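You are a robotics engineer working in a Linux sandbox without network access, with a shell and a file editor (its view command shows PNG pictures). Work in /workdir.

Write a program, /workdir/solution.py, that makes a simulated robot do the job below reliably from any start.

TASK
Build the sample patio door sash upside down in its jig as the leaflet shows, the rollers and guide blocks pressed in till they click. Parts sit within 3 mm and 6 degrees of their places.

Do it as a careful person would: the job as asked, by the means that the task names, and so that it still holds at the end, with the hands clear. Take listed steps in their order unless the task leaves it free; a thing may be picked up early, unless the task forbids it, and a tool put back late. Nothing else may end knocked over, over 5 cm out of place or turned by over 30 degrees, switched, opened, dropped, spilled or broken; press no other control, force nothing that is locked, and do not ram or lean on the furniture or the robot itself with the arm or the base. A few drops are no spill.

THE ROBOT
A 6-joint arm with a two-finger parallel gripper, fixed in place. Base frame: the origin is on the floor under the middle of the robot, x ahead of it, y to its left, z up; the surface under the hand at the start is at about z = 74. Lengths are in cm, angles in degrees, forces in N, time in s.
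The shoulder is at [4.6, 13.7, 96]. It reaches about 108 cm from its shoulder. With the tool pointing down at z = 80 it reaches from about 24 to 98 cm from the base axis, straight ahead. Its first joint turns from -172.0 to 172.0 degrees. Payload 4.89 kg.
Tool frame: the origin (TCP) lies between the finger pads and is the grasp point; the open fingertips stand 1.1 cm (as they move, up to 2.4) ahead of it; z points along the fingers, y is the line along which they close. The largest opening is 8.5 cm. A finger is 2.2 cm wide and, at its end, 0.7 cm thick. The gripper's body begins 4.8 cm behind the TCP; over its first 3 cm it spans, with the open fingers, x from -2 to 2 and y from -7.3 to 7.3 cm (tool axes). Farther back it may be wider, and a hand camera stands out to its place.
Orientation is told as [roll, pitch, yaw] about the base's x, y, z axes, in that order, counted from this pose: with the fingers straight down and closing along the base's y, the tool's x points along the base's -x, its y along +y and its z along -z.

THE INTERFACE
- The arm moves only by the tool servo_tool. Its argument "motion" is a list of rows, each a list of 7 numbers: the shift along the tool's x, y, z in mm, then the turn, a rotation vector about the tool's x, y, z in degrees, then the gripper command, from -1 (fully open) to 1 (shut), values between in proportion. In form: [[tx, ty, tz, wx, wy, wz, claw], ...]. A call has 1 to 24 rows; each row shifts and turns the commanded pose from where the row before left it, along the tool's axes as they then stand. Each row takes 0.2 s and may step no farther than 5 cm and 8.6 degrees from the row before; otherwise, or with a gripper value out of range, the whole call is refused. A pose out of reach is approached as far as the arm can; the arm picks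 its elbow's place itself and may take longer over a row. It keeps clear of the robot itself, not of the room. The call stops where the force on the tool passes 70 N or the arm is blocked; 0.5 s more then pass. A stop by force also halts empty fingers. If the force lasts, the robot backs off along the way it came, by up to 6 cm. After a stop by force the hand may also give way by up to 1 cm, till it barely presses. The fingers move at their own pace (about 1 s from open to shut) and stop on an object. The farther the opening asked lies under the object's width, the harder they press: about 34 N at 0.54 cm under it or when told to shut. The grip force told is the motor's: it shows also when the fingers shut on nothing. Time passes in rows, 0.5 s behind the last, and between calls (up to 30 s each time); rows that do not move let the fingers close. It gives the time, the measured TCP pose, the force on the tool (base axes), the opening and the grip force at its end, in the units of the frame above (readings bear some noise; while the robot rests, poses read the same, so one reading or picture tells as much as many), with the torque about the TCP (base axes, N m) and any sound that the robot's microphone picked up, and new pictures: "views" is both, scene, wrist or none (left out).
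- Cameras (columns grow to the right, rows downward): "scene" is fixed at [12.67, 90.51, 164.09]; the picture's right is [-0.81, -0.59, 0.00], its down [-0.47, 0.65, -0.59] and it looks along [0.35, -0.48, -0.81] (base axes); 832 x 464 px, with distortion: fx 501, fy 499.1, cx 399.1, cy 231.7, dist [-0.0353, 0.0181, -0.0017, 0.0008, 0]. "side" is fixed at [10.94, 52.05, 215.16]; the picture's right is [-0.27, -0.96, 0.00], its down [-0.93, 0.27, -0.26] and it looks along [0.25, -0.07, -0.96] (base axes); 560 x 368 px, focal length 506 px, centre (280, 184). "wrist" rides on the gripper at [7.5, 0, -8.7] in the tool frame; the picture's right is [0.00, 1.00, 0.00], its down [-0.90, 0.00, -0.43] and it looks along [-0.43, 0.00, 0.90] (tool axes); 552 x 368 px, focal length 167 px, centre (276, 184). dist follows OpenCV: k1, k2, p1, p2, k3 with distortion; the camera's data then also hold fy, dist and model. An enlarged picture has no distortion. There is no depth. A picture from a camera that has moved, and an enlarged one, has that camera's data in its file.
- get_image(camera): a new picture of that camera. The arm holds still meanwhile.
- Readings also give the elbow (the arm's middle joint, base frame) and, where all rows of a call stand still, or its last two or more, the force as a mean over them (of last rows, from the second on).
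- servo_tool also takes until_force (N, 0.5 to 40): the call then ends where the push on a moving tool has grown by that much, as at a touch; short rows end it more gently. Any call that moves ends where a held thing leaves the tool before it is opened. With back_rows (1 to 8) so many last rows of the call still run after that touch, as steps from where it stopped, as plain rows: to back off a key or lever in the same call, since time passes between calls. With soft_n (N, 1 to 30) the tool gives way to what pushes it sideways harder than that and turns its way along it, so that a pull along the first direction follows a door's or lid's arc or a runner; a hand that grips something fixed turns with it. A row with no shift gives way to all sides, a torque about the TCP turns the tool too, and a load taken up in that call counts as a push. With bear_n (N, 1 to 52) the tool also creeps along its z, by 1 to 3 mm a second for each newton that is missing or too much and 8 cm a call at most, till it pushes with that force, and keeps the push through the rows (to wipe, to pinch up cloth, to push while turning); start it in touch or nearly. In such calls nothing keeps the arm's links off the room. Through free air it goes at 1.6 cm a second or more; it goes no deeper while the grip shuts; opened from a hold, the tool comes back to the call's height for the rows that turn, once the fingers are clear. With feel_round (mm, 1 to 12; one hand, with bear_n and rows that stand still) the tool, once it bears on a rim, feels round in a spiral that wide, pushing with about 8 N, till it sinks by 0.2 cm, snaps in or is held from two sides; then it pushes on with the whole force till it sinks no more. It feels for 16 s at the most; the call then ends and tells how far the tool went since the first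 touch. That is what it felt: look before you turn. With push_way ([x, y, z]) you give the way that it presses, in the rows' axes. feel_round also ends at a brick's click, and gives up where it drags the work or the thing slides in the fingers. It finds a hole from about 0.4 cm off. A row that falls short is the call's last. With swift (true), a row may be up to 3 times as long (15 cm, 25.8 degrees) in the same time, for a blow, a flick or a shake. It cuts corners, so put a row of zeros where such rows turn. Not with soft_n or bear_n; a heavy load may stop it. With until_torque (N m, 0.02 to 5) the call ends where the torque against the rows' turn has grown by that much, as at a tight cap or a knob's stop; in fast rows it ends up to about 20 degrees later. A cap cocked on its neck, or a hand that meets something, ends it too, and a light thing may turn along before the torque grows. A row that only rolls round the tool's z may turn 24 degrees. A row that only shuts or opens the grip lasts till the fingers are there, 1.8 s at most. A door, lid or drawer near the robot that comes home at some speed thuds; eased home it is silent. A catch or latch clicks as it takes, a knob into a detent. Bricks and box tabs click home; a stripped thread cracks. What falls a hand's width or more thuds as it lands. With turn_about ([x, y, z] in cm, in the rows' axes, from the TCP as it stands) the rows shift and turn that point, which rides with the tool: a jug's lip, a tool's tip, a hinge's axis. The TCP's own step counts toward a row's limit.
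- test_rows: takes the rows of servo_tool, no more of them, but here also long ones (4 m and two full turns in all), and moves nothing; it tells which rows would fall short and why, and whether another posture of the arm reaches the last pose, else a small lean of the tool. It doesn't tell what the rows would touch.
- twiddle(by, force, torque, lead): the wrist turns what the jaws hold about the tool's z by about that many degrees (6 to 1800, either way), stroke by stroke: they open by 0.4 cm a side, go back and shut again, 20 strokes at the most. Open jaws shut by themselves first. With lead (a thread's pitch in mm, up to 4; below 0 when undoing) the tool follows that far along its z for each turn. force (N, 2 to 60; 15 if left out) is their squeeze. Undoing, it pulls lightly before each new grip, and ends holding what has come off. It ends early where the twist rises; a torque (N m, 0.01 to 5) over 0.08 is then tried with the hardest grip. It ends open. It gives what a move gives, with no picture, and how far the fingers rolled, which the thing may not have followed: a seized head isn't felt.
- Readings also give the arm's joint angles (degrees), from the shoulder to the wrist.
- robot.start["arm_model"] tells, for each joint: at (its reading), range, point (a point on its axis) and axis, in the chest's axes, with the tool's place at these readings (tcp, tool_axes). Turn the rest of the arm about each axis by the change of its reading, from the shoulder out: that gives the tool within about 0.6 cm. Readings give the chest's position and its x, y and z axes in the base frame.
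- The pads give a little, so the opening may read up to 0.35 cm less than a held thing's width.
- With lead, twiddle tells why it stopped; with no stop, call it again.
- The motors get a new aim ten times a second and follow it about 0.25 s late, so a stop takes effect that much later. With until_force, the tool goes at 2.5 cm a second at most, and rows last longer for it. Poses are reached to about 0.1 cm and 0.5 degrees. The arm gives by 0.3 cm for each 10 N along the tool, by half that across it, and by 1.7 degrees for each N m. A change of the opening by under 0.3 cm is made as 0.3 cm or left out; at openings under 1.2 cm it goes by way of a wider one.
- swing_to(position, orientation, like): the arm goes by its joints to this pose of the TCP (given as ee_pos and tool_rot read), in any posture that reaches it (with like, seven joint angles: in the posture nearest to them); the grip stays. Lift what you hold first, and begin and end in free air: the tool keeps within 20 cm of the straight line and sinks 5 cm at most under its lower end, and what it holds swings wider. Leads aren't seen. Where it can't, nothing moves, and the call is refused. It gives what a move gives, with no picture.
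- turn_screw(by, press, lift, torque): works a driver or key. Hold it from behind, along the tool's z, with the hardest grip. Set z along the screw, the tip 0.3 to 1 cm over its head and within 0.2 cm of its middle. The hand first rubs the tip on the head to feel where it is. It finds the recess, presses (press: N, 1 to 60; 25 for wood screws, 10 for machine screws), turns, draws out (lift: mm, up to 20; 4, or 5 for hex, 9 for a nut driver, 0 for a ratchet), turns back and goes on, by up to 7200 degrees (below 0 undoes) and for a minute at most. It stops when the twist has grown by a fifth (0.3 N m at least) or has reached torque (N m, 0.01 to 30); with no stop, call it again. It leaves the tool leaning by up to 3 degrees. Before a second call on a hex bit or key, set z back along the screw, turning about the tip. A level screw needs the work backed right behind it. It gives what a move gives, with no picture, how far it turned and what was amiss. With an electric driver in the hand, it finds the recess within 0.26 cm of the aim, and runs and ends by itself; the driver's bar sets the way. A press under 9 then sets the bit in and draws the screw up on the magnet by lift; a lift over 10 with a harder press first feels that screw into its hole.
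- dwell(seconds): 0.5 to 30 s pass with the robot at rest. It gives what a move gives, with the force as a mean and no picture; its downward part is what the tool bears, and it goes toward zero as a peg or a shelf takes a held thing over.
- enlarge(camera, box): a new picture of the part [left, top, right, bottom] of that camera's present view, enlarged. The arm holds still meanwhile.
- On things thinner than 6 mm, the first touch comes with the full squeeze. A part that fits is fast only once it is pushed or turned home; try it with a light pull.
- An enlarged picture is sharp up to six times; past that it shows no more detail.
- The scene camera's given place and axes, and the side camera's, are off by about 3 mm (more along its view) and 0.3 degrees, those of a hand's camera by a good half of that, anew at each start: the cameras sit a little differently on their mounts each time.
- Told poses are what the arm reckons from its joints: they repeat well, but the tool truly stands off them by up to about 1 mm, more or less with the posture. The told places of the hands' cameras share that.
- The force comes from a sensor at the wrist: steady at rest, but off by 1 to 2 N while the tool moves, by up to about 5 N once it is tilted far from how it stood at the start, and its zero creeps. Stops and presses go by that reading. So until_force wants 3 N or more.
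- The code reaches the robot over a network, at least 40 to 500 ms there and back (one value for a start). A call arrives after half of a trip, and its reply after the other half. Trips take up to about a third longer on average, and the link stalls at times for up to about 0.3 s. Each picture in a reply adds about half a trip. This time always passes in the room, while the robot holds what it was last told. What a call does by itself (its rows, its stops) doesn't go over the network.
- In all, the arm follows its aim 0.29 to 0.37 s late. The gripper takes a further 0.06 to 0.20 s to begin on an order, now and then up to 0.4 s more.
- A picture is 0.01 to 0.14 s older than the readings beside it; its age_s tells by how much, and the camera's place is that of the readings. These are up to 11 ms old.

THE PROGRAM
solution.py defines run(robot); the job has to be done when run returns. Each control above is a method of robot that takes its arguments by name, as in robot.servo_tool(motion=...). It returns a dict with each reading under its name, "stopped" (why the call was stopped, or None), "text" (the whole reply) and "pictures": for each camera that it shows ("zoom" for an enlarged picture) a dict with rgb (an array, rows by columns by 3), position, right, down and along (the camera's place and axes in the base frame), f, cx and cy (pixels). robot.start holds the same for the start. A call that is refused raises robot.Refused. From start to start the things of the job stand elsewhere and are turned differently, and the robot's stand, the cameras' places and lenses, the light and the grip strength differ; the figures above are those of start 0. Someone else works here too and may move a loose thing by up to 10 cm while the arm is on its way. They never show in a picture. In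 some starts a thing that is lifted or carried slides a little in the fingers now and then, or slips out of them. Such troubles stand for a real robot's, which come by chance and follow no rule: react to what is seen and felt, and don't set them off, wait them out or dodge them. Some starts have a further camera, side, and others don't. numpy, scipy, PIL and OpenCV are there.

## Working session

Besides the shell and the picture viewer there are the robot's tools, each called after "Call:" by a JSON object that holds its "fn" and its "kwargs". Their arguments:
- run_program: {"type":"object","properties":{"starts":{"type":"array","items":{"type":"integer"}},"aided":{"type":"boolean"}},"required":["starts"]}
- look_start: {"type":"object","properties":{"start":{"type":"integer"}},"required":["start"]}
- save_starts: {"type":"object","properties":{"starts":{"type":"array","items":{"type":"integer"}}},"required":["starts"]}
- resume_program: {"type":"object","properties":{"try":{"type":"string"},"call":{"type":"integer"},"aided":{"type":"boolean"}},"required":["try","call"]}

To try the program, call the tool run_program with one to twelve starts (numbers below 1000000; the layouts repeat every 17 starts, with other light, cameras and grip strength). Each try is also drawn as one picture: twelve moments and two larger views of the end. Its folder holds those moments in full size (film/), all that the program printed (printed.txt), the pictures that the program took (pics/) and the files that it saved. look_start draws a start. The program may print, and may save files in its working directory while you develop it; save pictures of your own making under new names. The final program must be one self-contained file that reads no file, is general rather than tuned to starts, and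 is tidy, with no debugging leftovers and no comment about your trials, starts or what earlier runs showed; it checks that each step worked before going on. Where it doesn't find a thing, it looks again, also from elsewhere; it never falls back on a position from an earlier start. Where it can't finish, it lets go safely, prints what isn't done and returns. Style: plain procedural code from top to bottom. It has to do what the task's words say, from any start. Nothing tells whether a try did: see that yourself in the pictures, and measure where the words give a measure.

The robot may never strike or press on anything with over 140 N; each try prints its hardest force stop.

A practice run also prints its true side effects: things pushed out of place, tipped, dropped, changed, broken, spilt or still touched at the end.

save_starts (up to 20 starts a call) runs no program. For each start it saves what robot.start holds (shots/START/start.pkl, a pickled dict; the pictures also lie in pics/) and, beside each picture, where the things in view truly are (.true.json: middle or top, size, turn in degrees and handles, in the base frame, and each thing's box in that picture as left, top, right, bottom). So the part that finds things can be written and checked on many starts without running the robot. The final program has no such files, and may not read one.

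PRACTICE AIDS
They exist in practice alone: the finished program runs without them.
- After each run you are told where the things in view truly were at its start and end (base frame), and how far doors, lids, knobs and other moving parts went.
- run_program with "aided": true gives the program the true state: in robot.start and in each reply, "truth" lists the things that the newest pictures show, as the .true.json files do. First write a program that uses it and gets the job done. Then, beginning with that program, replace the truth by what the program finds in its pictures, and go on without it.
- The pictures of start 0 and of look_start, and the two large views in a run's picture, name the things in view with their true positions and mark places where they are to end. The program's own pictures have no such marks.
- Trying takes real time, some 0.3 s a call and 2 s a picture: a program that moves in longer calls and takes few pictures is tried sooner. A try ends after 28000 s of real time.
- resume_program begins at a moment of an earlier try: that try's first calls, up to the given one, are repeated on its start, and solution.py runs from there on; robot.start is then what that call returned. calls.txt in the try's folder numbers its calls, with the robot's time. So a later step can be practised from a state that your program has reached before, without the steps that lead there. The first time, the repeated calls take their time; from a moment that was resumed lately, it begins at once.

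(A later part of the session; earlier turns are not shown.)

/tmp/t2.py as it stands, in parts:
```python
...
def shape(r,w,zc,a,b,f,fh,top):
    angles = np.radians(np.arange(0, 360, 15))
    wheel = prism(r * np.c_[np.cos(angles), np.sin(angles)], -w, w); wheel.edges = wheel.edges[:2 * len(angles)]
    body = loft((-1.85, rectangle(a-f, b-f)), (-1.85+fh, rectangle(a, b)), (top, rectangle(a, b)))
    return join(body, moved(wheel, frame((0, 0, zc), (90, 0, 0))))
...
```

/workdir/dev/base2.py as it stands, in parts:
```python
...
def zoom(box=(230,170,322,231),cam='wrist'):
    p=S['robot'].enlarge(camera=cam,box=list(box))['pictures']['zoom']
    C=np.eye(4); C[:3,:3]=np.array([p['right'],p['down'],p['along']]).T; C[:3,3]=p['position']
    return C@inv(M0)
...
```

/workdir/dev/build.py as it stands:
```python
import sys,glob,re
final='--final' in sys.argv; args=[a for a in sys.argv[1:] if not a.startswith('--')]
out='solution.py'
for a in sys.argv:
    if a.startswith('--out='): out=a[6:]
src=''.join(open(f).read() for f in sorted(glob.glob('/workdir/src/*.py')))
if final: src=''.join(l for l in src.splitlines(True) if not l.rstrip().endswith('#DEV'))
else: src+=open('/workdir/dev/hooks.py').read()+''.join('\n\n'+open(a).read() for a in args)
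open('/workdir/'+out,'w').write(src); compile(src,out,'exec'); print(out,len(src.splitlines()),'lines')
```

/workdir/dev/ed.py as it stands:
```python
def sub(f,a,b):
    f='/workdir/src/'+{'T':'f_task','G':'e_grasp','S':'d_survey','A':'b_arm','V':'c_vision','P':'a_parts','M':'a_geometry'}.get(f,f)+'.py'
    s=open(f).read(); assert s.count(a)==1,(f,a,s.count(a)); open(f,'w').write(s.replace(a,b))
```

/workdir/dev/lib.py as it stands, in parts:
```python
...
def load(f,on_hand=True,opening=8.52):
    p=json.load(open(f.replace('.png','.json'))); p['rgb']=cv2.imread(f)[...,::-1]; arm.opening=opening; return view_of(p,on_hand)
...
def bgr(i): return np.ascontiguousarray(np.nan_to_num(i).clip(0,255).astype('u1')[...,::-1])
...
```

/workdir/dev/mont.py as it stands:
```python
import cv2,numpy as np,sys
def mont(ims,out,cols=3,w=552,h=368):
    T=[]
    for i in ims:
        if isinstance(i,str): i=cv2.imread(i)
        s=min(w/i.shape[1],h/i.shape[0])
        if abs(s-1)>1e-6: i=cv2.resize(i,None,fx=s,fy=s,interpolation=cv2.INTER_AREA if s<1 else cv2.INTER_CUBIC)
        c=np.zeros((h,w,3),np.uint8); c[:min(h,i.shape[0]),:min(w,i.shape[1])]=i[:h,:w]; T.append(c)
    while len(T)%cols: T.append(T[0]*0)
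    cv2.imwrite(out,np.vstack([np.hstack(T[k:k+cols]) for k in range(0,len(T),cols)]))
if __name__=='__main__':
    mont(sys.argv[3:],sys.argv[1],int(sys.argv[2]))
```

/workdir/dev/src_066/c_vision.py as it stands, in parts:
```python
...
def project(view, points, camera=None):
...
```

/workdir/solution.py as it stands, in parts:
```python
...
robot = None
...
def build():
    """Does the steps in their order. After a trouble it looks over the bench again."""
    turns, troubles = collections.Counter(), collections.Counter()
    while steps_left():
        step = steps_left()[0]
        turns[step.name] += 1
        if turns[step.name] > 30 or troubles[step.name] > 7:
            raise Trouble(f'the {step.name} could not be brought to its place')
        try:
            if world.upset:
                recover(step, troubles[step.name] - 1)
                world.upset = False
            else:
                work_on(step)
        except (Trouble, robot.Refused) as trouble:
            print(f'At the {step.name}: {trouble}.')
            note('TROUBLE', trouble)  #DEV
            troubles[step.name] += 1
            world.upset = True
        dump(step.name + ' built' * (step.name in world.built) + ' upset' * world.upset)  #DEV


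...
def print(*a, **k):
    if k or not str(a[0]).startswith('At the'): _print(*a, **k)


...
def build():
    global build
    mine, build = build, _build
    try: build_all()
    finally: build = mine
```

```bash
cd /workdir; python3 - <<'E'
exec(open('/workdir/dev/ed.py').read())
sub('T','''        build()
    except (Trouble, robot.Refused) as trouble:
        print('Stopped:', trouble)''','''        build()
    except Exception as trouble:
        print('Stopped:', trouble)''')
E
python3 dev/build.py --final; wc solution.py; grep -n "DEV\|note(\|dump(\|versus\|show(" solution.py; awk 'length>140' solution.py | wc -l; python3 -m pyflakes solution.py 2>&1 | head; python3 - <<'E'
import re
s=open('/workdir/solution.py').read()
for n in re.findall(r'^def (\w+)',s,re.M)+re.findall(r'^([A-Z_]+) =',s,re.M):
    if len(re.findall(r'\b'+n+r'\b',s))<2: print('unused',n)
E
cp -r src dev/src_068; cp solution.py dev/solution_068.py
```

```text
solution.py 1987 lines
 1987 12808 98559 solution.py
2
python3.13: No module named pyflakes
unused run
```

Call:
{"fn": "run_program", "kwargs": {"starts": [129,130,131,132,133,134,135,136,137,138,139,140]}}

```text
start 129: the program ran to its end; ended at 816 s after 427 calls; force stops 0; side effects: none; picture: runs/068_start129/film.png
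truly, at the start (base frame, cm): head rail middle [52.3, 65.4, 75.6], turned -85.0 degrees; corner peg middle [62.2, 62.8, 76.5], turned 110.0 degrees; corner peg middle [58.5, 68.1, 76.5], turned 171.0 degrees; corner peg middle [60.7, 55.2, 76.5], turned 107.0 degrees; corner peg middle [68.3, 19.9, 76.5], turned -49.0 degrees; sash stile middle [59.0, 38.6, 80.0], turned 122.0 degrees; sash stile middle [61.7, -3.5, 80.0], turned 123.0 degrees; acrylic pane middle [75.3, 62.4, 81.5], turned -83.0 degrees; roller rail middle [52.5, 40.2, 76.2], turned -98.0 degrees; dust seal middle [77.3, 36.2, 75.2], turned 140.0 degrees; sash roller middle [58.6, 19.4, 74.7], turned -61.0 degrees; guide block middle [78.0, 22.4, 75.1], turned -33.0 degrees; sash roller middle [70.2, 12.7, 74.7], turned 50.0 degrees; guide block middle [63.4, 9.2, 75.1], turned 110.0 degrees; oil bottle middle [77.0, -9.3, 78.9], turned -90.0 degrees; track brush middle [73.7, -15.3, 78.3], turned -90.0 degrees
truly, at the end (base frame, cm): head rail middle [68.5, 37.6, 76.4], turned -90.0 degrees; corner peg middle [68.5, 47.5, 77.9], turned 89.0 degrees; corner peg middle [68.4, 27.7, 89.9], turned 180.0 degrees; corner peg middle [68.4, 27.7, 77.9], turned 90.0 degrees; corner peg middle [68.6, 47.4, 89.9], turned -90.0 degrees; sash stile middle [68.4, 27.7, 84.0], turned 90.0 degrees; sash stile middle [68.5, 47.4, 84.0], turned -90.0 degrees; acrylic pane middle [68.5, 37.5, 83.9], turned -90.0 degrees; roller rail middle [68.5, 37.6, 92.2], turned -90.0 degrees; dust seal middle [68.5, 37.6, 94.4], turned 89.0 degrees; sash roller middle [68.5, 43.1, 93.9], turned 90.0 degrees; guide block middle [68.4, 27.7, 94.3], turned -1.0 degrees; sash roller middle [68.4, 32.1, 93.9], turned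 90.0 degrees; guide block middle [68.5, 47.5, 94.3], turned 90.0 degrees; leaflet middle [88.1, 57.9, 88.7], turned -91.0 degrees; pane holder middle [75.5, 62.5, 75.5], turned -83.0 degrees
At the second stile: the stile slipped out of the fingers.
The sash is built.

start 130: the program ran to its end; ended at 1372 s after 724 calls; force stops 0; side effects: ss plug0 on the floor; picture: runs/068_start130/film.png
truly, at the start (base frame, cm): head rail middle [54.1, 70.6, 75.6], turned -91.0 degrees; corner peg middle [66.6, 79.9, 76.5], turned 123.0 degrees; corner peg middle [77.2, 55.6, 76.5], turned 80.0 degrees; corner peg middle [49.4, 59.4, 76.5], turned -90.0 degrees; corner peg middle [71.9, 81.1, 76.5], turned 69.0 degrees; sash stile middle [61.6, 7.3, 80.0], turned 117.0 degrees; sash stile middle [90.8, 34.0, 80.0], turned 66.0 degrees; acrylic pane middle [63.6, 68.2, 81.5], turned -122.0 degrees; roller rail middle [55.7, 44.8, 76.2], turned -106.0 degrees; dust seal middle [56.2, 11.2, 75.2], turned 8.0 degrees; sash roller middle [70.9, 21.4, 74.7], turned -61.0 degrees; guide block middle [62.1, 20.4, 75.1], turned -2.0 degrees; sash roller middle [81.0, 37.1, 74.7], turned 100.0 degrees; guide block middle [72.8, 15.4, 75.1], turned -70.0 degrees; oil bottle middle [77.0, -4.3, 78.9], turned -90.0 degrees; track brush middle [73.7, -10.3, 78.3], turned -90.0 degrees
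truly, at the end (base frame, cm): head rail middle [68.5, 42.6, 76.4], turned -90.0 degrees; corner peg middle [68.5, 32.6, 89.9], turned 0.0 degrees; corner peg middle [68.5, 32.6, 77.9], turned 90.0 degrees; corner peg middle [68.5, 52.5, 77.9], turned -90.0 degrees; corner peg middle [68.4, 52.5, 89.9], turned 0.0 degrees; sash stile middle [68.5, 32.6, 84.0], turned 91.0 degrees; sash stile middle [68.4, 52.5, 84.0], turned -90.0 degrees; acrylic pane middle [68.5, 42.6, 83.9], turned -90.0 degrees; roller rail middle [68.4, 42.5, 92.2], turned -90.0 degrees; dust seal middle [56.2, 11.2, 75.2], turned 8.0 degrees; sash roller middle [68.5, 37.0, 93.9], turned -90.0 degrees; guide block middle [92.1, 7.3, 1.0], turned -109.0 degrees; sash roller middle [68.4, 48.0, 93.9], turned 90.0 degrees; guide block middle [68.5, 32.6, 94.3], turned -90.0 degrees; leaflet middle [87.7, 63.4, 88.7], turned -90.0 degrees; pane holder middle [63.8, 68.0, 75.5], turned -122.0 degrees
At the first roller: the roller slipped out of the fingers.
At the second roller: the roller is not where it was.
At the second guide block: no guide block was found.
At the second guide block: no guide block was found.
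At the second guide block: no guide block was found.
At the second guide block: no guide block was found.
At the second guide block: no guide block was found.
At the second guide block: no guide block was found.
At the second guide block: no guide block was found.
At the second guide block: no guide block was found.
Stopped: the second guide block could not be brought to its place
Not done: second guide block, dust seal

start 131: the program ran to its end; ended at 823 s after 462 calls; force stops 0; side effects: none; picture: runs/068_start131/film.png
truly, at the start (base frame, cm): head rail middle [54.0, 65.6, 75.6], turned -93.0 degrees; corner peg middle [59.6, 61.0, 76.5], turned -40.0 degrees; corner peg middle [59.4, 41.0, 76.5], turned 33.0 degrees; corner peg middle [66.6, 52.7, 76.5], turned 156.0 degrees; corner peg middle [67.3, 72.3, 76.5], turned 27.0 degrees; sash stile middle [56.5, 34.0, 80.0], turned 103.0 degrees; sash stile middle [70.0, 14.3, 80.0], turned -66.0 degrees; acrylic pane middle [74.4, 62.7, 81.5], turned -90.0 degrees; roller rail middle [83.8, 24.7, 76.2], turned 47.0 degrees; dust seal middle [81.1, 5.5, 75.2], turned -47.0 degrees; sash roller middle [64.6, 3.8, 74.7], turned -41.0 degrees; guide block middle [56.9, 14.8, 75.1], turned 43.0 degrees; sash roller middle [50.3, 36.3, 74.7], turned 104.0 degrees; guide block middle [61.5, 11.8, 75.1], turned 162.0 degrees
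truly, at the end (base frame, cm): head rail middle [68.5, 37.6, 76.4], turned -90.0 degrees; corner peg middle [68.5, 47.5, 77.9], turned -90.0 degrees; corner peg middle [59.4, 41.0, 76.5], turned 33.0 degrees; corner peg middle [68.6, 27.7, 77.9], turned -180.0 degrees; corner peg middle [67.3, 72.3, 76.5], turned 27.0 degrees; sash stile middle [68.5, 27.7, 84.0], turned 90.0 degrees; sash stile middle [68.5, 47.5, 84.0], turned -90.0 degrees; acrylic pane middle [59.4, 59.5, 74.7], turned -88.0 degrees; roller rail middle [83.8, 24.7, 76.2], turned 47.0 degrees; dust seal middle [81.1, 5.5, 75.2], turned -47.0 degrees; sash roller middle [64.6, 3.8, 74.7], turned -41.0 degrees; guide block middle [56.9, 14.8, 75.1], turned 43.0 degrees; sash roller middle [50.3, 36.3, 74.7], turned 104.0 degrees; guide block middle [61.5, 11.8, 75.1], turned 162.0 degrees; leaflet middle [87.0, 57.4, 88.7], turned -92.0 degrees; pane holder middle [74.7, 62.7, 75.5], turned -90.0 degrees
At the pane: the pane slipped out of the fingers.
At the pane: no pane was found.
At the pane: no pane was found.
At the pane: no pane was found.
At the pane: no pane was found.
At the pane: no pane was found.
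At the pane: no pane was found.
At the pane: no pane was found.
Stopped: the pane could not be brought to its place
Not done: pane, first upper peg, second upper peg, roller rail, first roller, second roller, first guide block, second guide block, dust seal

start 132: the program ran to its end; ended at 833 s after 390 calls; force stops 0; side effects: none; picture: runs/068_start132/film.png
truly, at the start (base frame, cm): head rail middle [54.6, 71.9, 75.6], turned -90.0 degrees; corner peg middle [63.5, 65.4, 76.5], turned 13.0 degrees; corner peg middle [67.0, 70.2, 76.5], turned -156.0 degrees; corner peg middle [59.4, 77.8, 76.5], turned 119.0 degrees; corner peg middle [68.7, 65.5, 76.5], turned -152.0 degrees; sash stile middle [80.0, 16.6, 80.0], turned -86.0 degrees; sash stile middle [74.7, 51.5, 80.0], turned -105.0 degrees; acrylic pane middle [73.3, 79.5, 81.5], turned -89.0 degrees; roller rail middle [55.8, 41.4, 76.2], turned -98.0 degrees; dust seal middle [61.1, 24.2, 75.2], turned -98.0 degrees; sash roller middle [58.2, 16.7, 74.7], turned -174.0 degrees; guide block middle [72.2, 25.7, 75.1], turned 126.0 degrees; sash roller middle [86.5, 38.6, 74.7], turned 110.0 degrees; guide block middle [66.1, 30.4, 75.1], turned -156.0 degrees
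truly, at the end (base frame, cm): head rail middle [68.5, 47.5, 76.4], turned -90.0 degrees; corner peg middle [68.4, 57.4, 77.9], turned 0.0 degrees; corner peg middle [68.5, 57.4, 89.9], turned -180.0 degrees; corner peg middle [68.5, 37.6, 89.9], turned 0.0 degrees; corner peg middle [68.5, 37.5, 77.9], turned -180.0 degrees; sash stile middle [68.5, 57.4, 84.0], turned -90.0 degrees; sash stile middle [68.5, 37.6, 84.0], turned 90.0 degrees; acrylic pane middle [68.5, 47.6, 83.9], turned -90.0 degrees; roller rail middle [68.5, 47.5, 92.2], turned -90.0 degrees; dust seal middle [68.5, 47.5, 94.4], turned -90.0 degrees; sash roller middle [68.4, 53.0, 93.9], turned 90.0 degrees; guide block middle [68.5, 37.6, 94.3], turned 90.0 degrees; sash roller middle [68.5, 42.0, 93.9], turned 90.0 degrees; guide block middle [68.4, 57.4, 94.3], turned 179.0 degrees; leaflet middle [86.1, 67.5, 88.7], turned -92.0 degrees
At the first roller: the roller is not where it was.
The sash is built.

start 133: the program ran to its end; ended at 813 s after 378 calls; force stops 0; side effects: none; picture: runs/068_start133/film.png
truly, at the start (base frame, cm): head rail middle [50.6, 66.2, 75.6], turned -91.0 degrees; corner peg middle [61.4, 54.7, 76.5], turned 154.0 degrees; corner peg middle [65.5, 55.3, 76.5], turned -13.0 degrees; corner peg middle [52.7, 49.6, 76.5], turned 68.0 degrees; corner peg middle [69.4, 38.8, 76.5], turned 59.0 degrees; sash stile middle [66.9, 13.3, 80.0], turned -98.0 degrees; sash stile middle [49.7, 16.7, 80.0], turned -126.0 degrees; acrylic pane middle [64.9, 69.1, 81.5], turned -87.0 degrees; roller rail middle [51.5, 33.3, 76.2], turned 97.0 degrees; dust seal middle [75.2, 5.7, 75.2], turned 113.0 degrees; sash roller middle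 [48.5, 10.1, 74.7], turned 71.0 degrees; guide block middle [84.1, 14.8, 75.1], turned 137.0 degrees; sash roller middle [57.3, 12.9, 74.7], turned 3.0 degrees; guide block middle [55.5, 2.5, 75.1], turned -39.0 degrees
truly, at the end (base frame, cm): head rail middle [63.5, 37.6, 76.4], turned -90.0 degrees; corner peg middle [63.5, 27.7, 89.9], turned 90.0 degrees; corner peg middle [63.6, 47.5, 89.9], turned 0.0 degrees; corner peg middle [63.6, 47.5, 77.9], turned 90.0 degrees; corner peg middle [63.6, 27.7, 77.9], turned 90.0 degrees; sash stile middle [63.6, 47.5, 84.0], turned -91.0 degrees; sash stile middle [63.5, 27.6, 84.0], turned 90.0 degrees; acrylic pane middle [63.6, 37.7, 83.9], turned -90.0 degrees; roller rail middle [63.6, 37.6, 92.2], turned 90.0 degrees; dust seal middle [63.7, 37.7, 94.4], turned 90.0 degrees; sash roller middle [63.6, 32.1, 93.9], turned 90.0 degrees; guide block middle [63.7, 47.5, 94.3], turned 180.0 degrees; sash roller middle [63.6, 43.1, 93.9], turned 90.0 degrees; guide block middle [63.6, 27.7, 94.3], turned -1.0 degrees; leaflet middle [81.0, 52.2, 88.7], turned -87.0 degrees; pane holder middle [65.2, 69.1, 75.5], turned -87.0 degrees
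At the first roller: the roller is not where it was.
The sash is built.

start 134: the program ran to its end; ended at 870 s after 446 calls; force stops 0; side effects: none; picture: runs/068_start134/film.png
truly, at the start (base frame, cm): head rail middle [64.6, 53.3, 75.6], turned -86.0 degrees; corner peg middle [67.5, 36.8, 76.5], turned -174.0 degrees; corner peg middle [70.7, 62.5, 76.5], turned 157.0 degrees; corner peg middle [72.9, 71.9, 76.5], turned 4.0 degrees; corner peg middle [69.8, 44.6, 76.5], turned 144.0 degrees; sash stile middle [98.7, 2.3, 80.0], turned -154.0 degrees; sash stile middle [69.1, 28.3, 80.0], turned -130.0 degrees; acrylic pane middle [83.1, 61.0, 81.5], turned -98.0 degrees; roller rail middle [63.6, 24.1, 76.2], turned -91.0 degrees; dust seal middle [90.9, 28.3, 75.2], turned -1.0 degrees; sash roller middle [69.1, 9.2, 74.7], turned -102.0 degrees; guide block middle [68.8, -0.1, 75.1], turned -17.0 degrees; sash roller middle [91.7, 8.4, 74.7], turned -79.0 degrees; guide block middle [71.2, 16.5, 75.1], turned -34.0 degrees
truly, at the end (base frame, cm): head rail middle [78.5, 32.5, 76.4], turned -90.0 degrees; corner peg middle [78.4, 22.6, 89.9], turned 90.0 degrees; corner peg middle [78.5, 42.5, 77.9], turned 180.0 degrees; corner peg middle [78.5, 42.5, 89.9], turned -1.0 degrees; sash stile middle [78.4, 42.5, 84.0], turned -91.0 degrees; sash stile middle [78.4, 22.6, 84.0], turned 91.0 degrees; acrylic pane middle [78.4, 32.5, 83.9], turned -90.0 degrees; roller rail middle [78.4, 32.5, 92.2], turned -90.0 degrees; dust seal middle [78.4, 32.5, 94.4], turned -90.0 degrees; sash roller middle [78.5, 38.0, 93.9], turned 89.0 degrees; guide block middle [78.4, 22.6, 94.3], turned -2.0 degrees; sash roller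 middle [78.4, 27.0, 93.9], turned 90.0 degrees; guide block middle [78.5, 42.4, 94.3], turned -91.0 degrees; leaflet middle [97.9, 52.5, 88.7], turned -90.0 degrees; pane holder middle [83.4, 61.0, 75.5], turned -98.0 degrees
At the dust seal: the dust seal is not where it was.
At the dust seal: the dust seal is not where it was.
The sash is built.

start 135: the program ran to its end; ended at 678 s after 363 calls; force stops 0; side effects: none; picture: runs/068_start135/film.png
truly, at the start (base frame, cm): head rail middle [51.9, 63.6, 75.6], turned 104.0 degrees; corner peg middle [60.3, 67.7, 76.5], turned -102.0 degrees; corner peg middle [69.2, 41.5, 76.5], turned -139.0 degrees; corner peg middle [60.6, 59.8, 76.5], turned 71.0 degrees; corner peg middle [59.2, 78.0, 76.5], turned -80.0 degrees; sash stile middle [56.2, 34.4, 80.0], turned 160.0 degrees; sash stile middle [74.1, -0.1, 80.0], turned -86.0 degrees; acrylic pane middle [69.2, 65.2, 81.5], turned -93.0 degrees; roller rail middle [48.1, 30.3, 76.2], turned -93.0 degrees; dust seal middle [67.5, 10.2, 75.2], turned 110.0 degrees; sash roller middle [50.3, 13.2, 74.7], turned 8.0 degrees; guide block middle [74.3, 22.2, 75.1], turned 100.0 degrees; sash roller middle [61.6, 5.4, 74.7], turned 40.0 degrees; guide block middle [79.1, 24.7, 75.1], turned 9.0 degrees
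truly, at the end (base frame, cm): head rail middle [63.5, 37.6, 76.4], turned 90.0 degrees; corner peg middle [63.6, 47.5, 77.9], turned -90.0 degrees; corner peg middle [63.6, 27.7, 77.9], turned -179.0 degrees; corner peg middle [63.5, 27.7, 89.9], turned 90.0 degrees; corner peg middle [63.6, 47.5, 89.9], turned -90.0 degrees; sash stile middle [63.5, 27.6, 84.0], turned 92.0 degrees; sash stile middle [63.6, 47.5, 84.0], turned -90.0 degrees; acrylic pane middle [63.5, 37.6, 83.9], turned -90.0 degrees; roller rail middle [63.5, 37.6, 92.2], turned -90.0 degrees; dust seal middle [63.5, 37.6, 94.4], turned 89.0 degrees; sash roller middle [63.5, 32.1, 93.9], turned 90.0 degrees; guide block middle [63.5, 27.7, 94.3], turned 90.0 degrees; sash roller middle [63.6, 43.1, 93.9], turned 90.0 degrees; guide block middle [63.6, 47.5, 94.3], turned 0.0 degrees; leaflet middle [82.2, 54.4, 88.7], turned -94.0 degrees; pane holder middle [69.5, 65.2, 75.5], turned -94.0 degrees
The sash is built.

start 136: the program ran to its end; ended at 718 s after 400 calls; force stops 0; side effects: none; picture: runs/068_start136/film.png
truly, at the start (base frame, cm): head rail middle [46.0, 69.7, 75.6], turned -92.0 degrees; corner peg middle [51.1, 71.7, 76.5], turned 2.0 degrees; corner peg middle [50.3, 53.8, 76.5], turned 32.0 degrees; corner peg middle [41.0, 56.9, 76.5], turned -129.0 degrees; corner peg middle [64.7, 80.7, 76.5], turned 114.0 degrees; sash stile middle [62.5, 19.0, 80.0], turned -43.0 degrees; sash stile middle [67.4, 34.1, 80.0], turned 73.0 degrees; acrylic pane middle [57.2, 67.4, 81.5], turned -90.0 degrees; roller rail middle [43.3, 39.2, 76.2], turned -97.0 degrees; dust seal middle [43.3, 3.6, 75.2], turned -63.0 degrees; sash roller middle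 [48.5, 21.9, 74.7], turned -135.0 degrees; guide block middle [64.1, 24.6, 75.1], turned 112.0 degrees; sash roller middle [78.2, 35.8, 74.7], turned -90.0 degrees; guide block middle [49.2, 15.1, 75.1], turned 136.0 degrees
truly, at the end (base frame, cm): head rail middle [58.5, 42.5, 76.4], turned -90.0 degrees; corner peg middle [58.5, 32.6, 89.9], turned 0.0 degrees; corner peg middle [58.5, 52.4, 77.9], turned 0.0 degrees; corner peg middle [58.6, 32.6, 77.9], turned -179.0 degrees; corner peg middle [58.4, 52.4, 89.9], turned 0.0 degrees; sash stile middle [58.4, 52.5, 84.0], turned -90.0 degrees; sash stile middle [58.5, 32.6, 84.0], turned 91.0 degrees; acrylic pane middle [58.4, 42.5, 83.9], turned -90.0 degrees; roller rail middle [58.5, 42.5, 92.2], turned -90.0 degrees; dust seal middle [43.3, 3.6, 75.2], turned -63.0 degrees; sash roller middle [58.5, 37.0, 93.9], turned 90.0 degrees; guide block middle [64.1, 24.6, 75.1], turned 112.0 degrees; sash roller middle [82.1, 33.5, 74.7], turned -103.0 degrees; guide block middle [49.2, 15.1, 75.1], turned 136.0 degrees
At the second roller: the roller is not where it was.
At the second roller: the roller slipped out of the fingers.
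At the second roller: there is no way to take the second roller.
At the second roller: there is no way to take the second roller.
At the second roller: there is no way to take the second roller.
At the second roller: there is no way to take the second roller.
At the second roller: there is no way to take the second roller.
At the second roller: there is no way to take the second roller.
Stopped: the second roller could not be brought to its place
Not done: second roller, first guide block, second guide block, dust seal

start 137: the program ran to its end; ended at 859 s after 406 calls; force stops 0; side effects: none; picture: runs/068_start137/film.png
truly, at the start (base frame, cm): head rail middle [50.6, 76.7, 75.6], turned 83.0 degrees; corner peg middle [45.1, 73.8, 76.5], turned -115.0 degrees; corner peg middle [57.6, 78.8, 76.5], turned 100.0 degrees; corner peg middle [45.3, 49.2, 76.5], turned -143.0 degrees; corner peg middle [53.1, 40.8, 76.5], turned 173.0 degrees; sash stile middle [50.4, 47.7, 80.0], turned 116.0 degrees; sash stile middle [70.0, 20.8, 80.0], turned 102.0 degrees; acrylic pane middle [64.1, 74.6, 81.5], turned -94.0 degrees; roller rail middle [44.1, 34.2, 76.2], turned -95.0 degrees; dust seal middle [78.2, 17.4, 75.2], turned -78.0 degrees; sash roller middle [49.4, 16.3, 74.7], turned 65.0 degrees; guide block middle [73.5, 36.6, 75.1], turned 131.0 degrees; sash roller middle [57.1, 17.3, 74.7], turned -7.0 degrees; guide block middle [58.2, 26.0, 75.1], turned 56.0 degrees; oil bottle middle [67.0, 0.7, 78.9], turned -90.0 degrees; track brush middle [63.7, -5.3, 78.3], turned -90.0 degrees
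truly, at the end (base frame, cm): head rail middle [58.5, 47.6, 76.4], turned 90.0 degrees; corner peg middle [58.5, 57.5, 77.9], turned -90.0 degrees; corner peg middle [58.5, 37.7, 89.9], turned 90.0 degrees; corner peg middle [58.4, 57.5, 89.9], turned -180.0 degrees; corner peg middle [58.5, 37.7, 77.9], turned -180.0 degrees; sash stile middle [58.4, 37.7, 84.0], turned 90.0 degrees; sash stile middle [58.5, 57.5, 84.0], turned -90.0 degrees; acrylic pane middle [58.5, 47.6, 83.9], turned -90.0 degrees; roller rail middle [58.4, 47.7, 92.2], turned -90.0 degrees; dust seal middle [58.4, 47.6, 94.4], turned -90.0 degrees; sash roller middle [58.4, 42.2, 93.9], turned 90.0 degrees; guide block middle [58.4, 57.6, 94.3], turned -180.0 degrees; sash roller middle [58.4, 53.2, 93.9], turned 90.0 degrees; guide block middle [58.4, 37.8, 94.3], turned 89.0 degrees; leaflet middle [76.1, 64.2, 88.7], turned -91.0 degrees; pane holder middle [64.4, 74.5, 75.5], turned -95.0 degrees
At the head rail: the head rail is not where it was.
The sash is built.

start 138: the program ran to its end; ended at 861 s after 404 calls; force stops 0; side effects: none; picture: runs/068_start138/film.png
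truly, at the start (base frame, cm): head rail middle [49.1, 61.5, 75.6], turned -95.0 degrees; corner peg middle [55.1, 72.3, 76.5], turned 9.0 degrees; corner peg middle [54.2, 58.7, 76.5], turned 31.0 degrees; corner peg middle [62.9, 56.3, 76.5], turned 113.0 degrees; corner peg middle [72.2, 71.6, 76.5], turned -40.0 degrees; sash stile middle [53.8, 13.1, 80.0], turned -12.0 degrees; sash stile middle [71.7, 31.4, 80.0], turned -171.0 degrees; acrylic pane middle [70.4, 60.0, 81.5], turned -80.0 degrees; roller rail middle [51.9, 32.8, 76.2], turned -81.0 degrees; dust seal middle [59.1, -5.5, 75.2], turned -7.0 degrees; sash roller middle [79.4, 5.3, 74.7], turned 124.0 degrees; guide block middle [59.1, 3.0, 75.1], turned -162.0 degrees; sash roller middle [72.8, 25.7, 74.7], turned 7.0 degrees; guide block middle [74.1, 16.2, 75.1], turned -135.0 degrees; track brush middle [68.7, -20.3, 78.3], turned -90.0 degrees; oil bottle middle [72.0, -14.3, 78.9], turned -90.0 degrees
truly, at the end (base frame, cm): head rail middle [63.5, 32.5, 76.4], turned -90.0 degrees; corner peg middle [63.5, 22.6, 77.9], turned -90.0 degrees; corner peg middle [63.5, 42.4, 77.9], turned 0.0 degrees; corner peg middle [63.5, 22.6, 89.9], turned 90.0 degrees; corner peg middle [63.5, 42.5, 89.9], turned 0.0 degrees; sash stile middle [63.5, 42.5, 84.0], turned -90.0 degrees; sash stile middle [63.5, 22.6, 84.0], turned 90.0 degrees; acrylic pane middle [63.5, 32.5, 83.9], turned -90.0 degrees; roller rail middle [63.5, 32.6, 92.2], turned -90.0 degrees; dust seal middle [63.5, 32.6, 94.4], turned 90.0 degrees; sash roller middle [63.5, 38.1, 93.9], turned 90.0 degrees; guide block middle [63.5, 42.5, 94.3], turned -91.0 degrees; sash roller middle [63.5, 27.1, 93.9], turned 90.0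 degrees; guide block middle [63.5, 22.7, 94.3], turned -89.0 degrees; leaflet middle [82.8, 52.5, 88.7], turned -90.0 degrees; pane holder middle [70.7, 60.0, 75.5], turned -80.0 degrees
At the roller rail: the fingers did not get through to the roller rail.
The sash is built.

start 139: the program ran to its end; ended at 1081 s after 621 calls; force stops 0; side effects: none; picture: runs/068_start139/film.png
truly, at the start (base frame, cm): head rail middle [58.8, 56.7, 75.6], turned 114.0 degrees; corner peg middle [70.7, 63.6, 76.5], turned -122.0 degrees; corner peg middle [71.5, 55.5, 76.5], turned 103.0 degrees; corner peg middle [83.6, 52.6, 76.5], turned -9.0 degrees; corner peg middle [53.5, 39.1, 76.5], turned -105.0 degrees; sash stile middle [68.5, 8.3, 80.0], turned 175.0 degrees; sash stile middle [69.9, 14.2, 80.0], turned -145.0 degrees; acrylic pane middle [78.6, 62.2, 81.5], turned -89.0 degrees; roller rail middle [60.2, 30.4, 76.2], turned -81.0 degrees; dust seal middle [91.7, 24.9, 75.2], turned -89.0 degrees; sash roller middle [68.9, -2.2, 74.7], turned -1.0 degrees; guide block middle [68.0, 21.8, 75.1], turned -170.0 degrees; sash roller middle [81.0, 12.1, 74.7], turned -113.0 degrees; guide block middle [59.9, 16.0, 75.1], turned -91.0 degrees
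truly, at the end (base frame, cm): head rail middle [73.5, 32.5, 76.4], turned 90.0 degrees; corner peg middle [73.6, 22.7, 89.9], turned -90.0 degrees; corner peg middle [73.5, 42.5, 77.9], turned 90.0 degrees; corner peg middle [73.5, 42.5, 89.9], turned -90.0 degrees; corner peg middle [73.5, 22.7, 77.9], turned 179.0 degrees; sash stile middle [73.6, 22.7, 84.0], turned 89.0 degrees; sash stile middle [73.5, 42.5, 84.0], turned -90.0 degrees; acrylic pane middle [73.6, 32.5, 83.9], turned -90.0 degrees; roller rail middle [73.5, 32.5, 92.2], turned -90.0 degrees; dust seal middle [91.7, 24.9, 75.2], turned -89.0 degrees; sash roller middle [73.6, 27.0, 93.9], turned 91.0 degrees; guide block middle [68.0, 21.8, 75.1], turned -170.0 degrees; sash roller middle [80.1, -16.8, 74.7], turned 93.0 degrees; guide block middle [14.9, 7.4, 5.3], turned 37.0 degrees; leaflet middle [93.0, 52.7, 88.7], turned -89.0 degrees; oil bottle middle [82.6, -13.8, 78.9], turned -87.0 degrees
At the second stile: the stile slipped out of the fingers.
At the first roller: the roller slipped out of the fingers.
At the second roller: the roller slipped out of the fingers.
At the second roller: there is no way to take the second roller.
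At the second roller: there is no way to take the second roller.
At the second roller: there is no way to take the second roller.
At the second roller: there is no way to take the second roller.
At the second roller: there is no way to take the second roller.
At the second roller: there is no way to take the second roller.
At the second roller: there is no way to take the second roller.
Stopped: the second roller could not be brought to its place
Not done: second roller, first guide block, second guide block, dust seal

start 140: the program ran to its end; ended at 867 s after 394 calls; force stops 0; side effects: none; picture: runs/068_start140/film.png
truly, at the start (base frame, cm): head rail middle [49.0, 65.0, 75.6], turned -90.0 degrees; corner peg middle [54.5, 54.0, 76.5], turned 97.0 degrees; corner peg middle [49.1, 44.4, 76.5], turned 99.0 degrees; corner peg middle [54.3, 49.4, 76.5], turned 150.0 degrees; corner peg middle [53.1, 66.3, 76.5], turned -58.0 degrees; sash stile middle [54.5, 0.2, 80.0], turned -97.0 degrees; sash stile middle [62.5, 11.9, 80.0], turned 66.0 degrees; acrylic pane middle [67.5, 68.9, 81.5], turned -92.0 degrees; roller rail middle [52.2, 30.0, 76.2], turned -77.0 degrees; dust seal middle [76.3, 19.9, 75.2], turned -165.0 degrees; sash roller middle [64.5, 19.1, 74.7], turned -144.0 degrees; guide block middle [53.6, 11.9, 75.1], turned -152.0 degrees; sash roller middle [47.6, 12.6, 74.7], turned 57.0 degrees; guide block middle [80.9, 25.0, 75.1], turned -139.0 degrees
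truly, at the end (base frame, cm): head rail middle [63.5, 37.5, 76.4], turned -90.0 degrees; corner peg middle [63.5, 47.3, 77.9], turned 90.0 degrees; corner peg middle [63.6, 27.6, 77.9], turned 90.0 degrees; corner peg middle [63.6, 47.3, 89.9], turned -180.0 degrees; corner peg middle [63.5, 27.5, 89.9], turned -90.0 degrees; sash stile middle [63.6, 47.4, 84.0], turned -90.0 degrees; sash stile middle [63.5, 27.6, 84.0], turned 90.0 degrees; acrylic pane middle [63.5, 37.5, 83.9], turned -90.0 degrees; roller rail middle [63.5, 37.4, 92.2], turned -90.0 degrees; dust seal middle [63.6, 37.4, 94.4], turned -90.0 degrees; sash roller middle [63.5, 42.9, 93.9], turned 89.0 degrees; guide block middle [63.5, 47.3, 94.3], turned -179.0 degrees; sash roller middle [63.5, 31.9, 93.9], turned 90.0 degrees; guide block middle [63.5, 27.5, 94.3], turned -89.0 degrees; leaflet middle [81.9, 53.6, 88.7], turned -95.0 degrees
At the roller rail: the roller rail is not where it was.
The sash is built.
```

View /workdir/runs/068_start130/film.png

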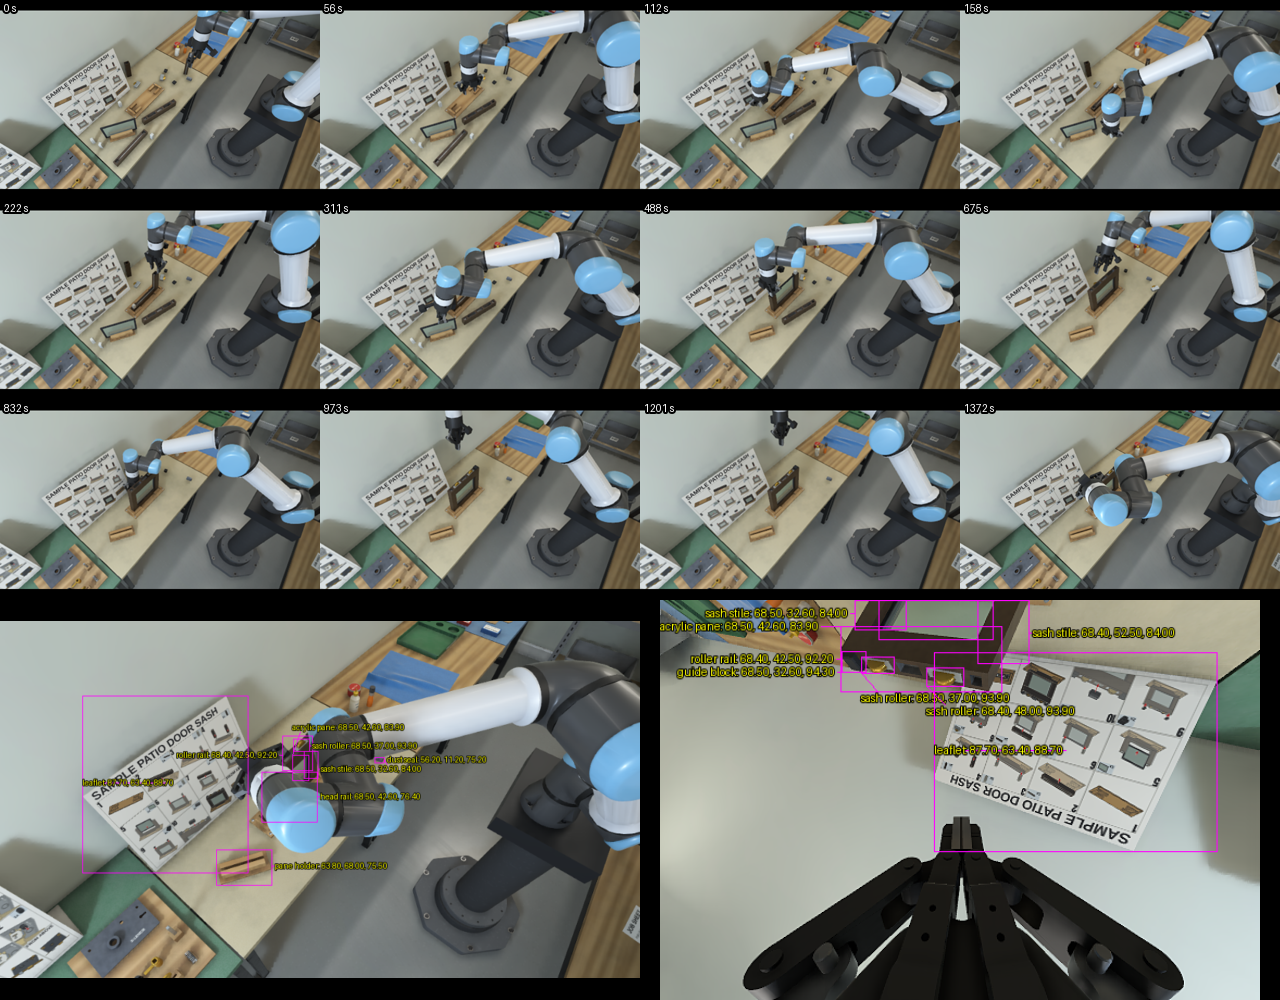

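```bash
cd /workdir; ls runs/068_start130 runs/068_start130/film; head -5 runs/068_start130/calls.txt; cat dev/rep.sh; cat dev/seeat.py | head -30
```

```text
runs/068_start130:
calls.txt
film
film.png
pics
printed.txt
solution.py

runs/068_start130/film:
00_0s.png
01_56s.png
02_112s.png
03_158s.png
04_222s.png
05_311s.png
06_488s.png
07_675s.png
08_832s.png
09_973s.png
10_1201s.png
11_1372s.png
1 4.3 s servo_tool
2 4.5 s enlarge
3 7.2 s servo_tool
4 7.3 s enlarge
5 9.6 s servo_tool
#!/bin/bash
# usage: rep.sh pattern runs...
p="$1"; shift
for d in "$@"; do echo "== $d"; grep -E "$p" $d/o.txt | cut -c1-${W:-200}; done
# usage: seeat.py run x y z [last n]  -> crops round a point in the last n pictures
exec(open('/workdir/dev/lib.py').read())
d=sys.argv[1]; P=np.array(list(map(float,sys.argv[2:5]))); n=int(sys.argv[5]) if len(sys.argv)>5 else 8
fs=sorted(glob.glob(d+'/pics/*zoom.png'),key=lambda f:int(os.path.basename(f).split('_')[0])); skip=int(sys.argv[6]) if len(sys.argv)>6 else 0
out=[]
for f in fs[len(fs)-n-skip:len(fs)-skip]:
    v=load(f); u=project(v,P); r=v.focal[0]*7/norm(v.told[:3,3]-P)
    M=np.array([[r/120,0,u[0]-r],[0,r/120,u[1]-r]]); im=cv2.warpAffine(bgr(v.image),M,(240,240),flags=cv2.INTER_CUBIC|cv2.WARP_INVERSE_MAP)
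    cv2.putText(im,os.path.basename(f)[:4],(2,12),0,.45,(0,0,255)); out.append(im)
while len(out)%4: out.append(0*out[0])
cv2.imwrite('/tmp/a.png',np.vstack([np.hstack(out[i:i+4]) for i in range(0,len(out),4)]))
```

```bash
cd /workdir/dev; cat > seeall.py <<'E'
# usage: seeall.py run x y z first last [radius] -> crops round a point in all pictures that show it
exec(open('/workdir/dev/lib.py').read())
d=sys.argv[1]; P=np.array(list(map(float,sys.argv[2:5]))); a,b=int(sys.argv[5]),int(sys.argv[6]); R=float(sys.argv[7]) if len(sys.argv)>7 else 9
fs=sorted(glob.glob(d+'/pics/*zoom.png'),key=lambda f:int(os.path.basename(f).split('_')[0]))
out=[]; S=160
for f in fs:
    n=int(os.path.basename(f).split('_')[0])
    if not a<=n<=b: continue
    v=load(f); u=project(v,P); r=v.focal[0]*R/norm(v.told[:3,3]-P)
    if not (20<u[0]<v.image.shape[1]-20 and 20<u[1]<v.image.shape[0]-20) or (P-v.told[:3,3])@v.told[:3,2]<0: continue
    M=np.array([[2*r/S,0,u[0]-r],[0,2*r/S,u[1]-r]]); im=cv2.warpAffine(bgr(v.image),M,(S,S),flags=cv2.INTER_CUBIC|cv2.WARP_INVERSE_MAP)
    cv2.putText(im,str(n),(2,12),0,.45,(0,0,255)); out.append(im)
if len(out)>32: out=[out[i] for i in np.linspace(0,len(out)-1,32).astype(int)]
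while len(out)%8: out.append(0*out[0])
cv2.imwrite('/tmp/a.png',np.vstack([np.hstack(out[i:i+8]) for i in range(0,len(out),8)]))
E
python3 seeall.py ../runs/068_start130 62.1 20.4 75 200 480 12; cat ../runs/068_start130/printed.txt | head
```

```text
At the first roller: the roller slipped out of the fingers.
At the second roller: the roller is not where it was.
At the second guide block: no guide block was found.
At the second guide block: no guide block was found.
At the second guide block: no guide block was found.
At the second guide block: no guide block was found.
At the second guide block: no guide block was found.
At the second guide block: no guide block was found.
At the second guide block: no guide block was found.
At the second guide block: no guide block was found.
```

View /tmp/a.png

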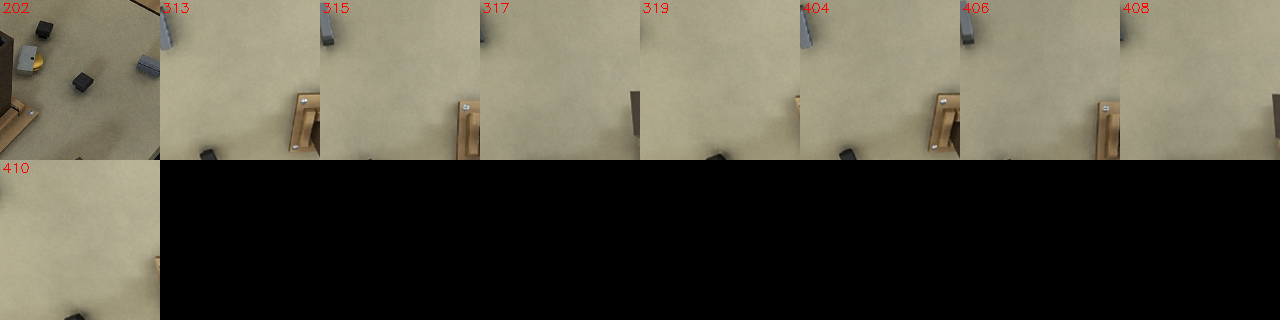

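```bash
cd /workdir/dev; python3 - <<'E'
import json,glob,numpy as np
for f in sorted(glob.glob('/workdir/runs/068_start130/pics/*zoom.json')):
    n=int(f.split('/')[-1][:-10])
    j=json.load(open(f))
    if 270<n<345: print(n,[round(v,1) for v in j['position']],[round(v,2) for v in j['along']],round(j['f']))
E
sed -n 285,316p ../runs/068_start130/calls.txt | tr '\n' '|'; cat ../runs/068_start130/pics/313_zoom.json | head -c 600
```

```text
275 [68.4, 44.9, 106.0] [0.0, 0.44, -0.9] 501
280 [53.7, 37.5, 92.1] [0.12, 0.41, -0.9] 292
288 [68.5, 35.0, 106.5] [-0.0, 0.43, -0.9] 292
296 [68.5, 35.0, 107.8] [-0.0, 0.43, -0.9] 292
303 [77.0, 24.8, 89.2] [-0.38, -0.21, -0.9] 501
313 [46.5, 15.4, 115.9] [0.77, 0.08, -0.63] 292
315 [74.5, 12.7, 116.0] [0.26, 0.14, -0.96] 292
317 [72.2, 34.5, 115.8] [0.31, 0.08, -0.95] 292
319 [46.5, 39.4, 115.7] [0.78, 0.0, -0.63] 292
321 [46.7, 63.4, 115.6] [0.77, -0.08, -0.63] 292
323 [65.3, 51.3, 115.7] [0.46, 0.13, -0.88] 292
325 [58.3, 62.8, 115.6] [0.59, 0.2, -0.78] 292
327 [42.8, 75.3, 115.5] [0.82, -0.0, -0.57] 292
330 [50.2, 78.8, 104.6] [0.62, 0.32, -0.72] 502
332 [59.1, 74.6, 97.2] [0.38, 0.54, -0.75] 501
334 [47.1, 83.9, 94.2] [0.79, 0.26, -0.56] 502
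336 [41.5, 86.3, 94.2] [0.89, 0.16, -0.42] 501
339 [57.5, 78.0, 94.2] [0.44, 0.51, -0.74] 502
341 [49.3, 15.6, 104.6] [0.43, -0.01, -0.9] 502
344 [63.0, 15.5, 97.3] [-0.1, -0.01, -1.0] 501
285 604.5 s servo_tool|286 604.7 s enlarge|287 606.4 s servo_tool|288 606.5 s enlarge|289 609.0 s servo_tool|290 609.2 s enlarge|291 610.6 s servo_tool|292 610.8 s enlarge|293 613.7 s servo_tool|294 615.5 s servo_tool|295 615.7 s enlarge|296 628.0 s servo_tool|297 628.3 s enlarge|298 629.8 s servo_tool|299 632.9 s servo_tool|300 633.0 s enlarge|301 635.5 s servo_tool|302 639.5 s servo_tool|303 639.7 s enlarge|304 642.2 s servo_tool|305 642.3 s enlarge|306 644.8 s servo_tool|307 644.9 s enlarge|308 653.9 s servo_tool|309 654.0 s enlarge|310 656.3 s servo_tool|311 656.4 s enlarge|312 658.3 s servo_tool|313 658.5 s enlarge|314 661.0 s servo_tool|315 661.1 s enlarge|316 663.6 s servo_tool|{"position": [46.48, 15.42, 115.91], "right": [-0.0189, 0.9937, 0.1105], "down": [0.6327, -0.0737, 0.7709], "along": [0.7742, 0.0844, -0.6273], "f": 292.3, "cx": 277.7, "cy": 321.4, "age_s": 0.09}
```

```bash
cd /workdir/runs/068_start130/pics; python3 ../../../dev/mont.py /tmp/a.png 3 303_zoom.png 313_zoom.png 315_zoom.png 317_zoom.png 319_zoom.png 330_zoom.png; ls | head -8; grep -c . ../calls.txt; ls *.png | tail -1
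```

```text
000_scene.json
000_scene.png
000_side.json
000_side.png
000_wrist.json
000_wrist.png
002_zoom.json
002_zoom.png
724
782_zoom.png
```

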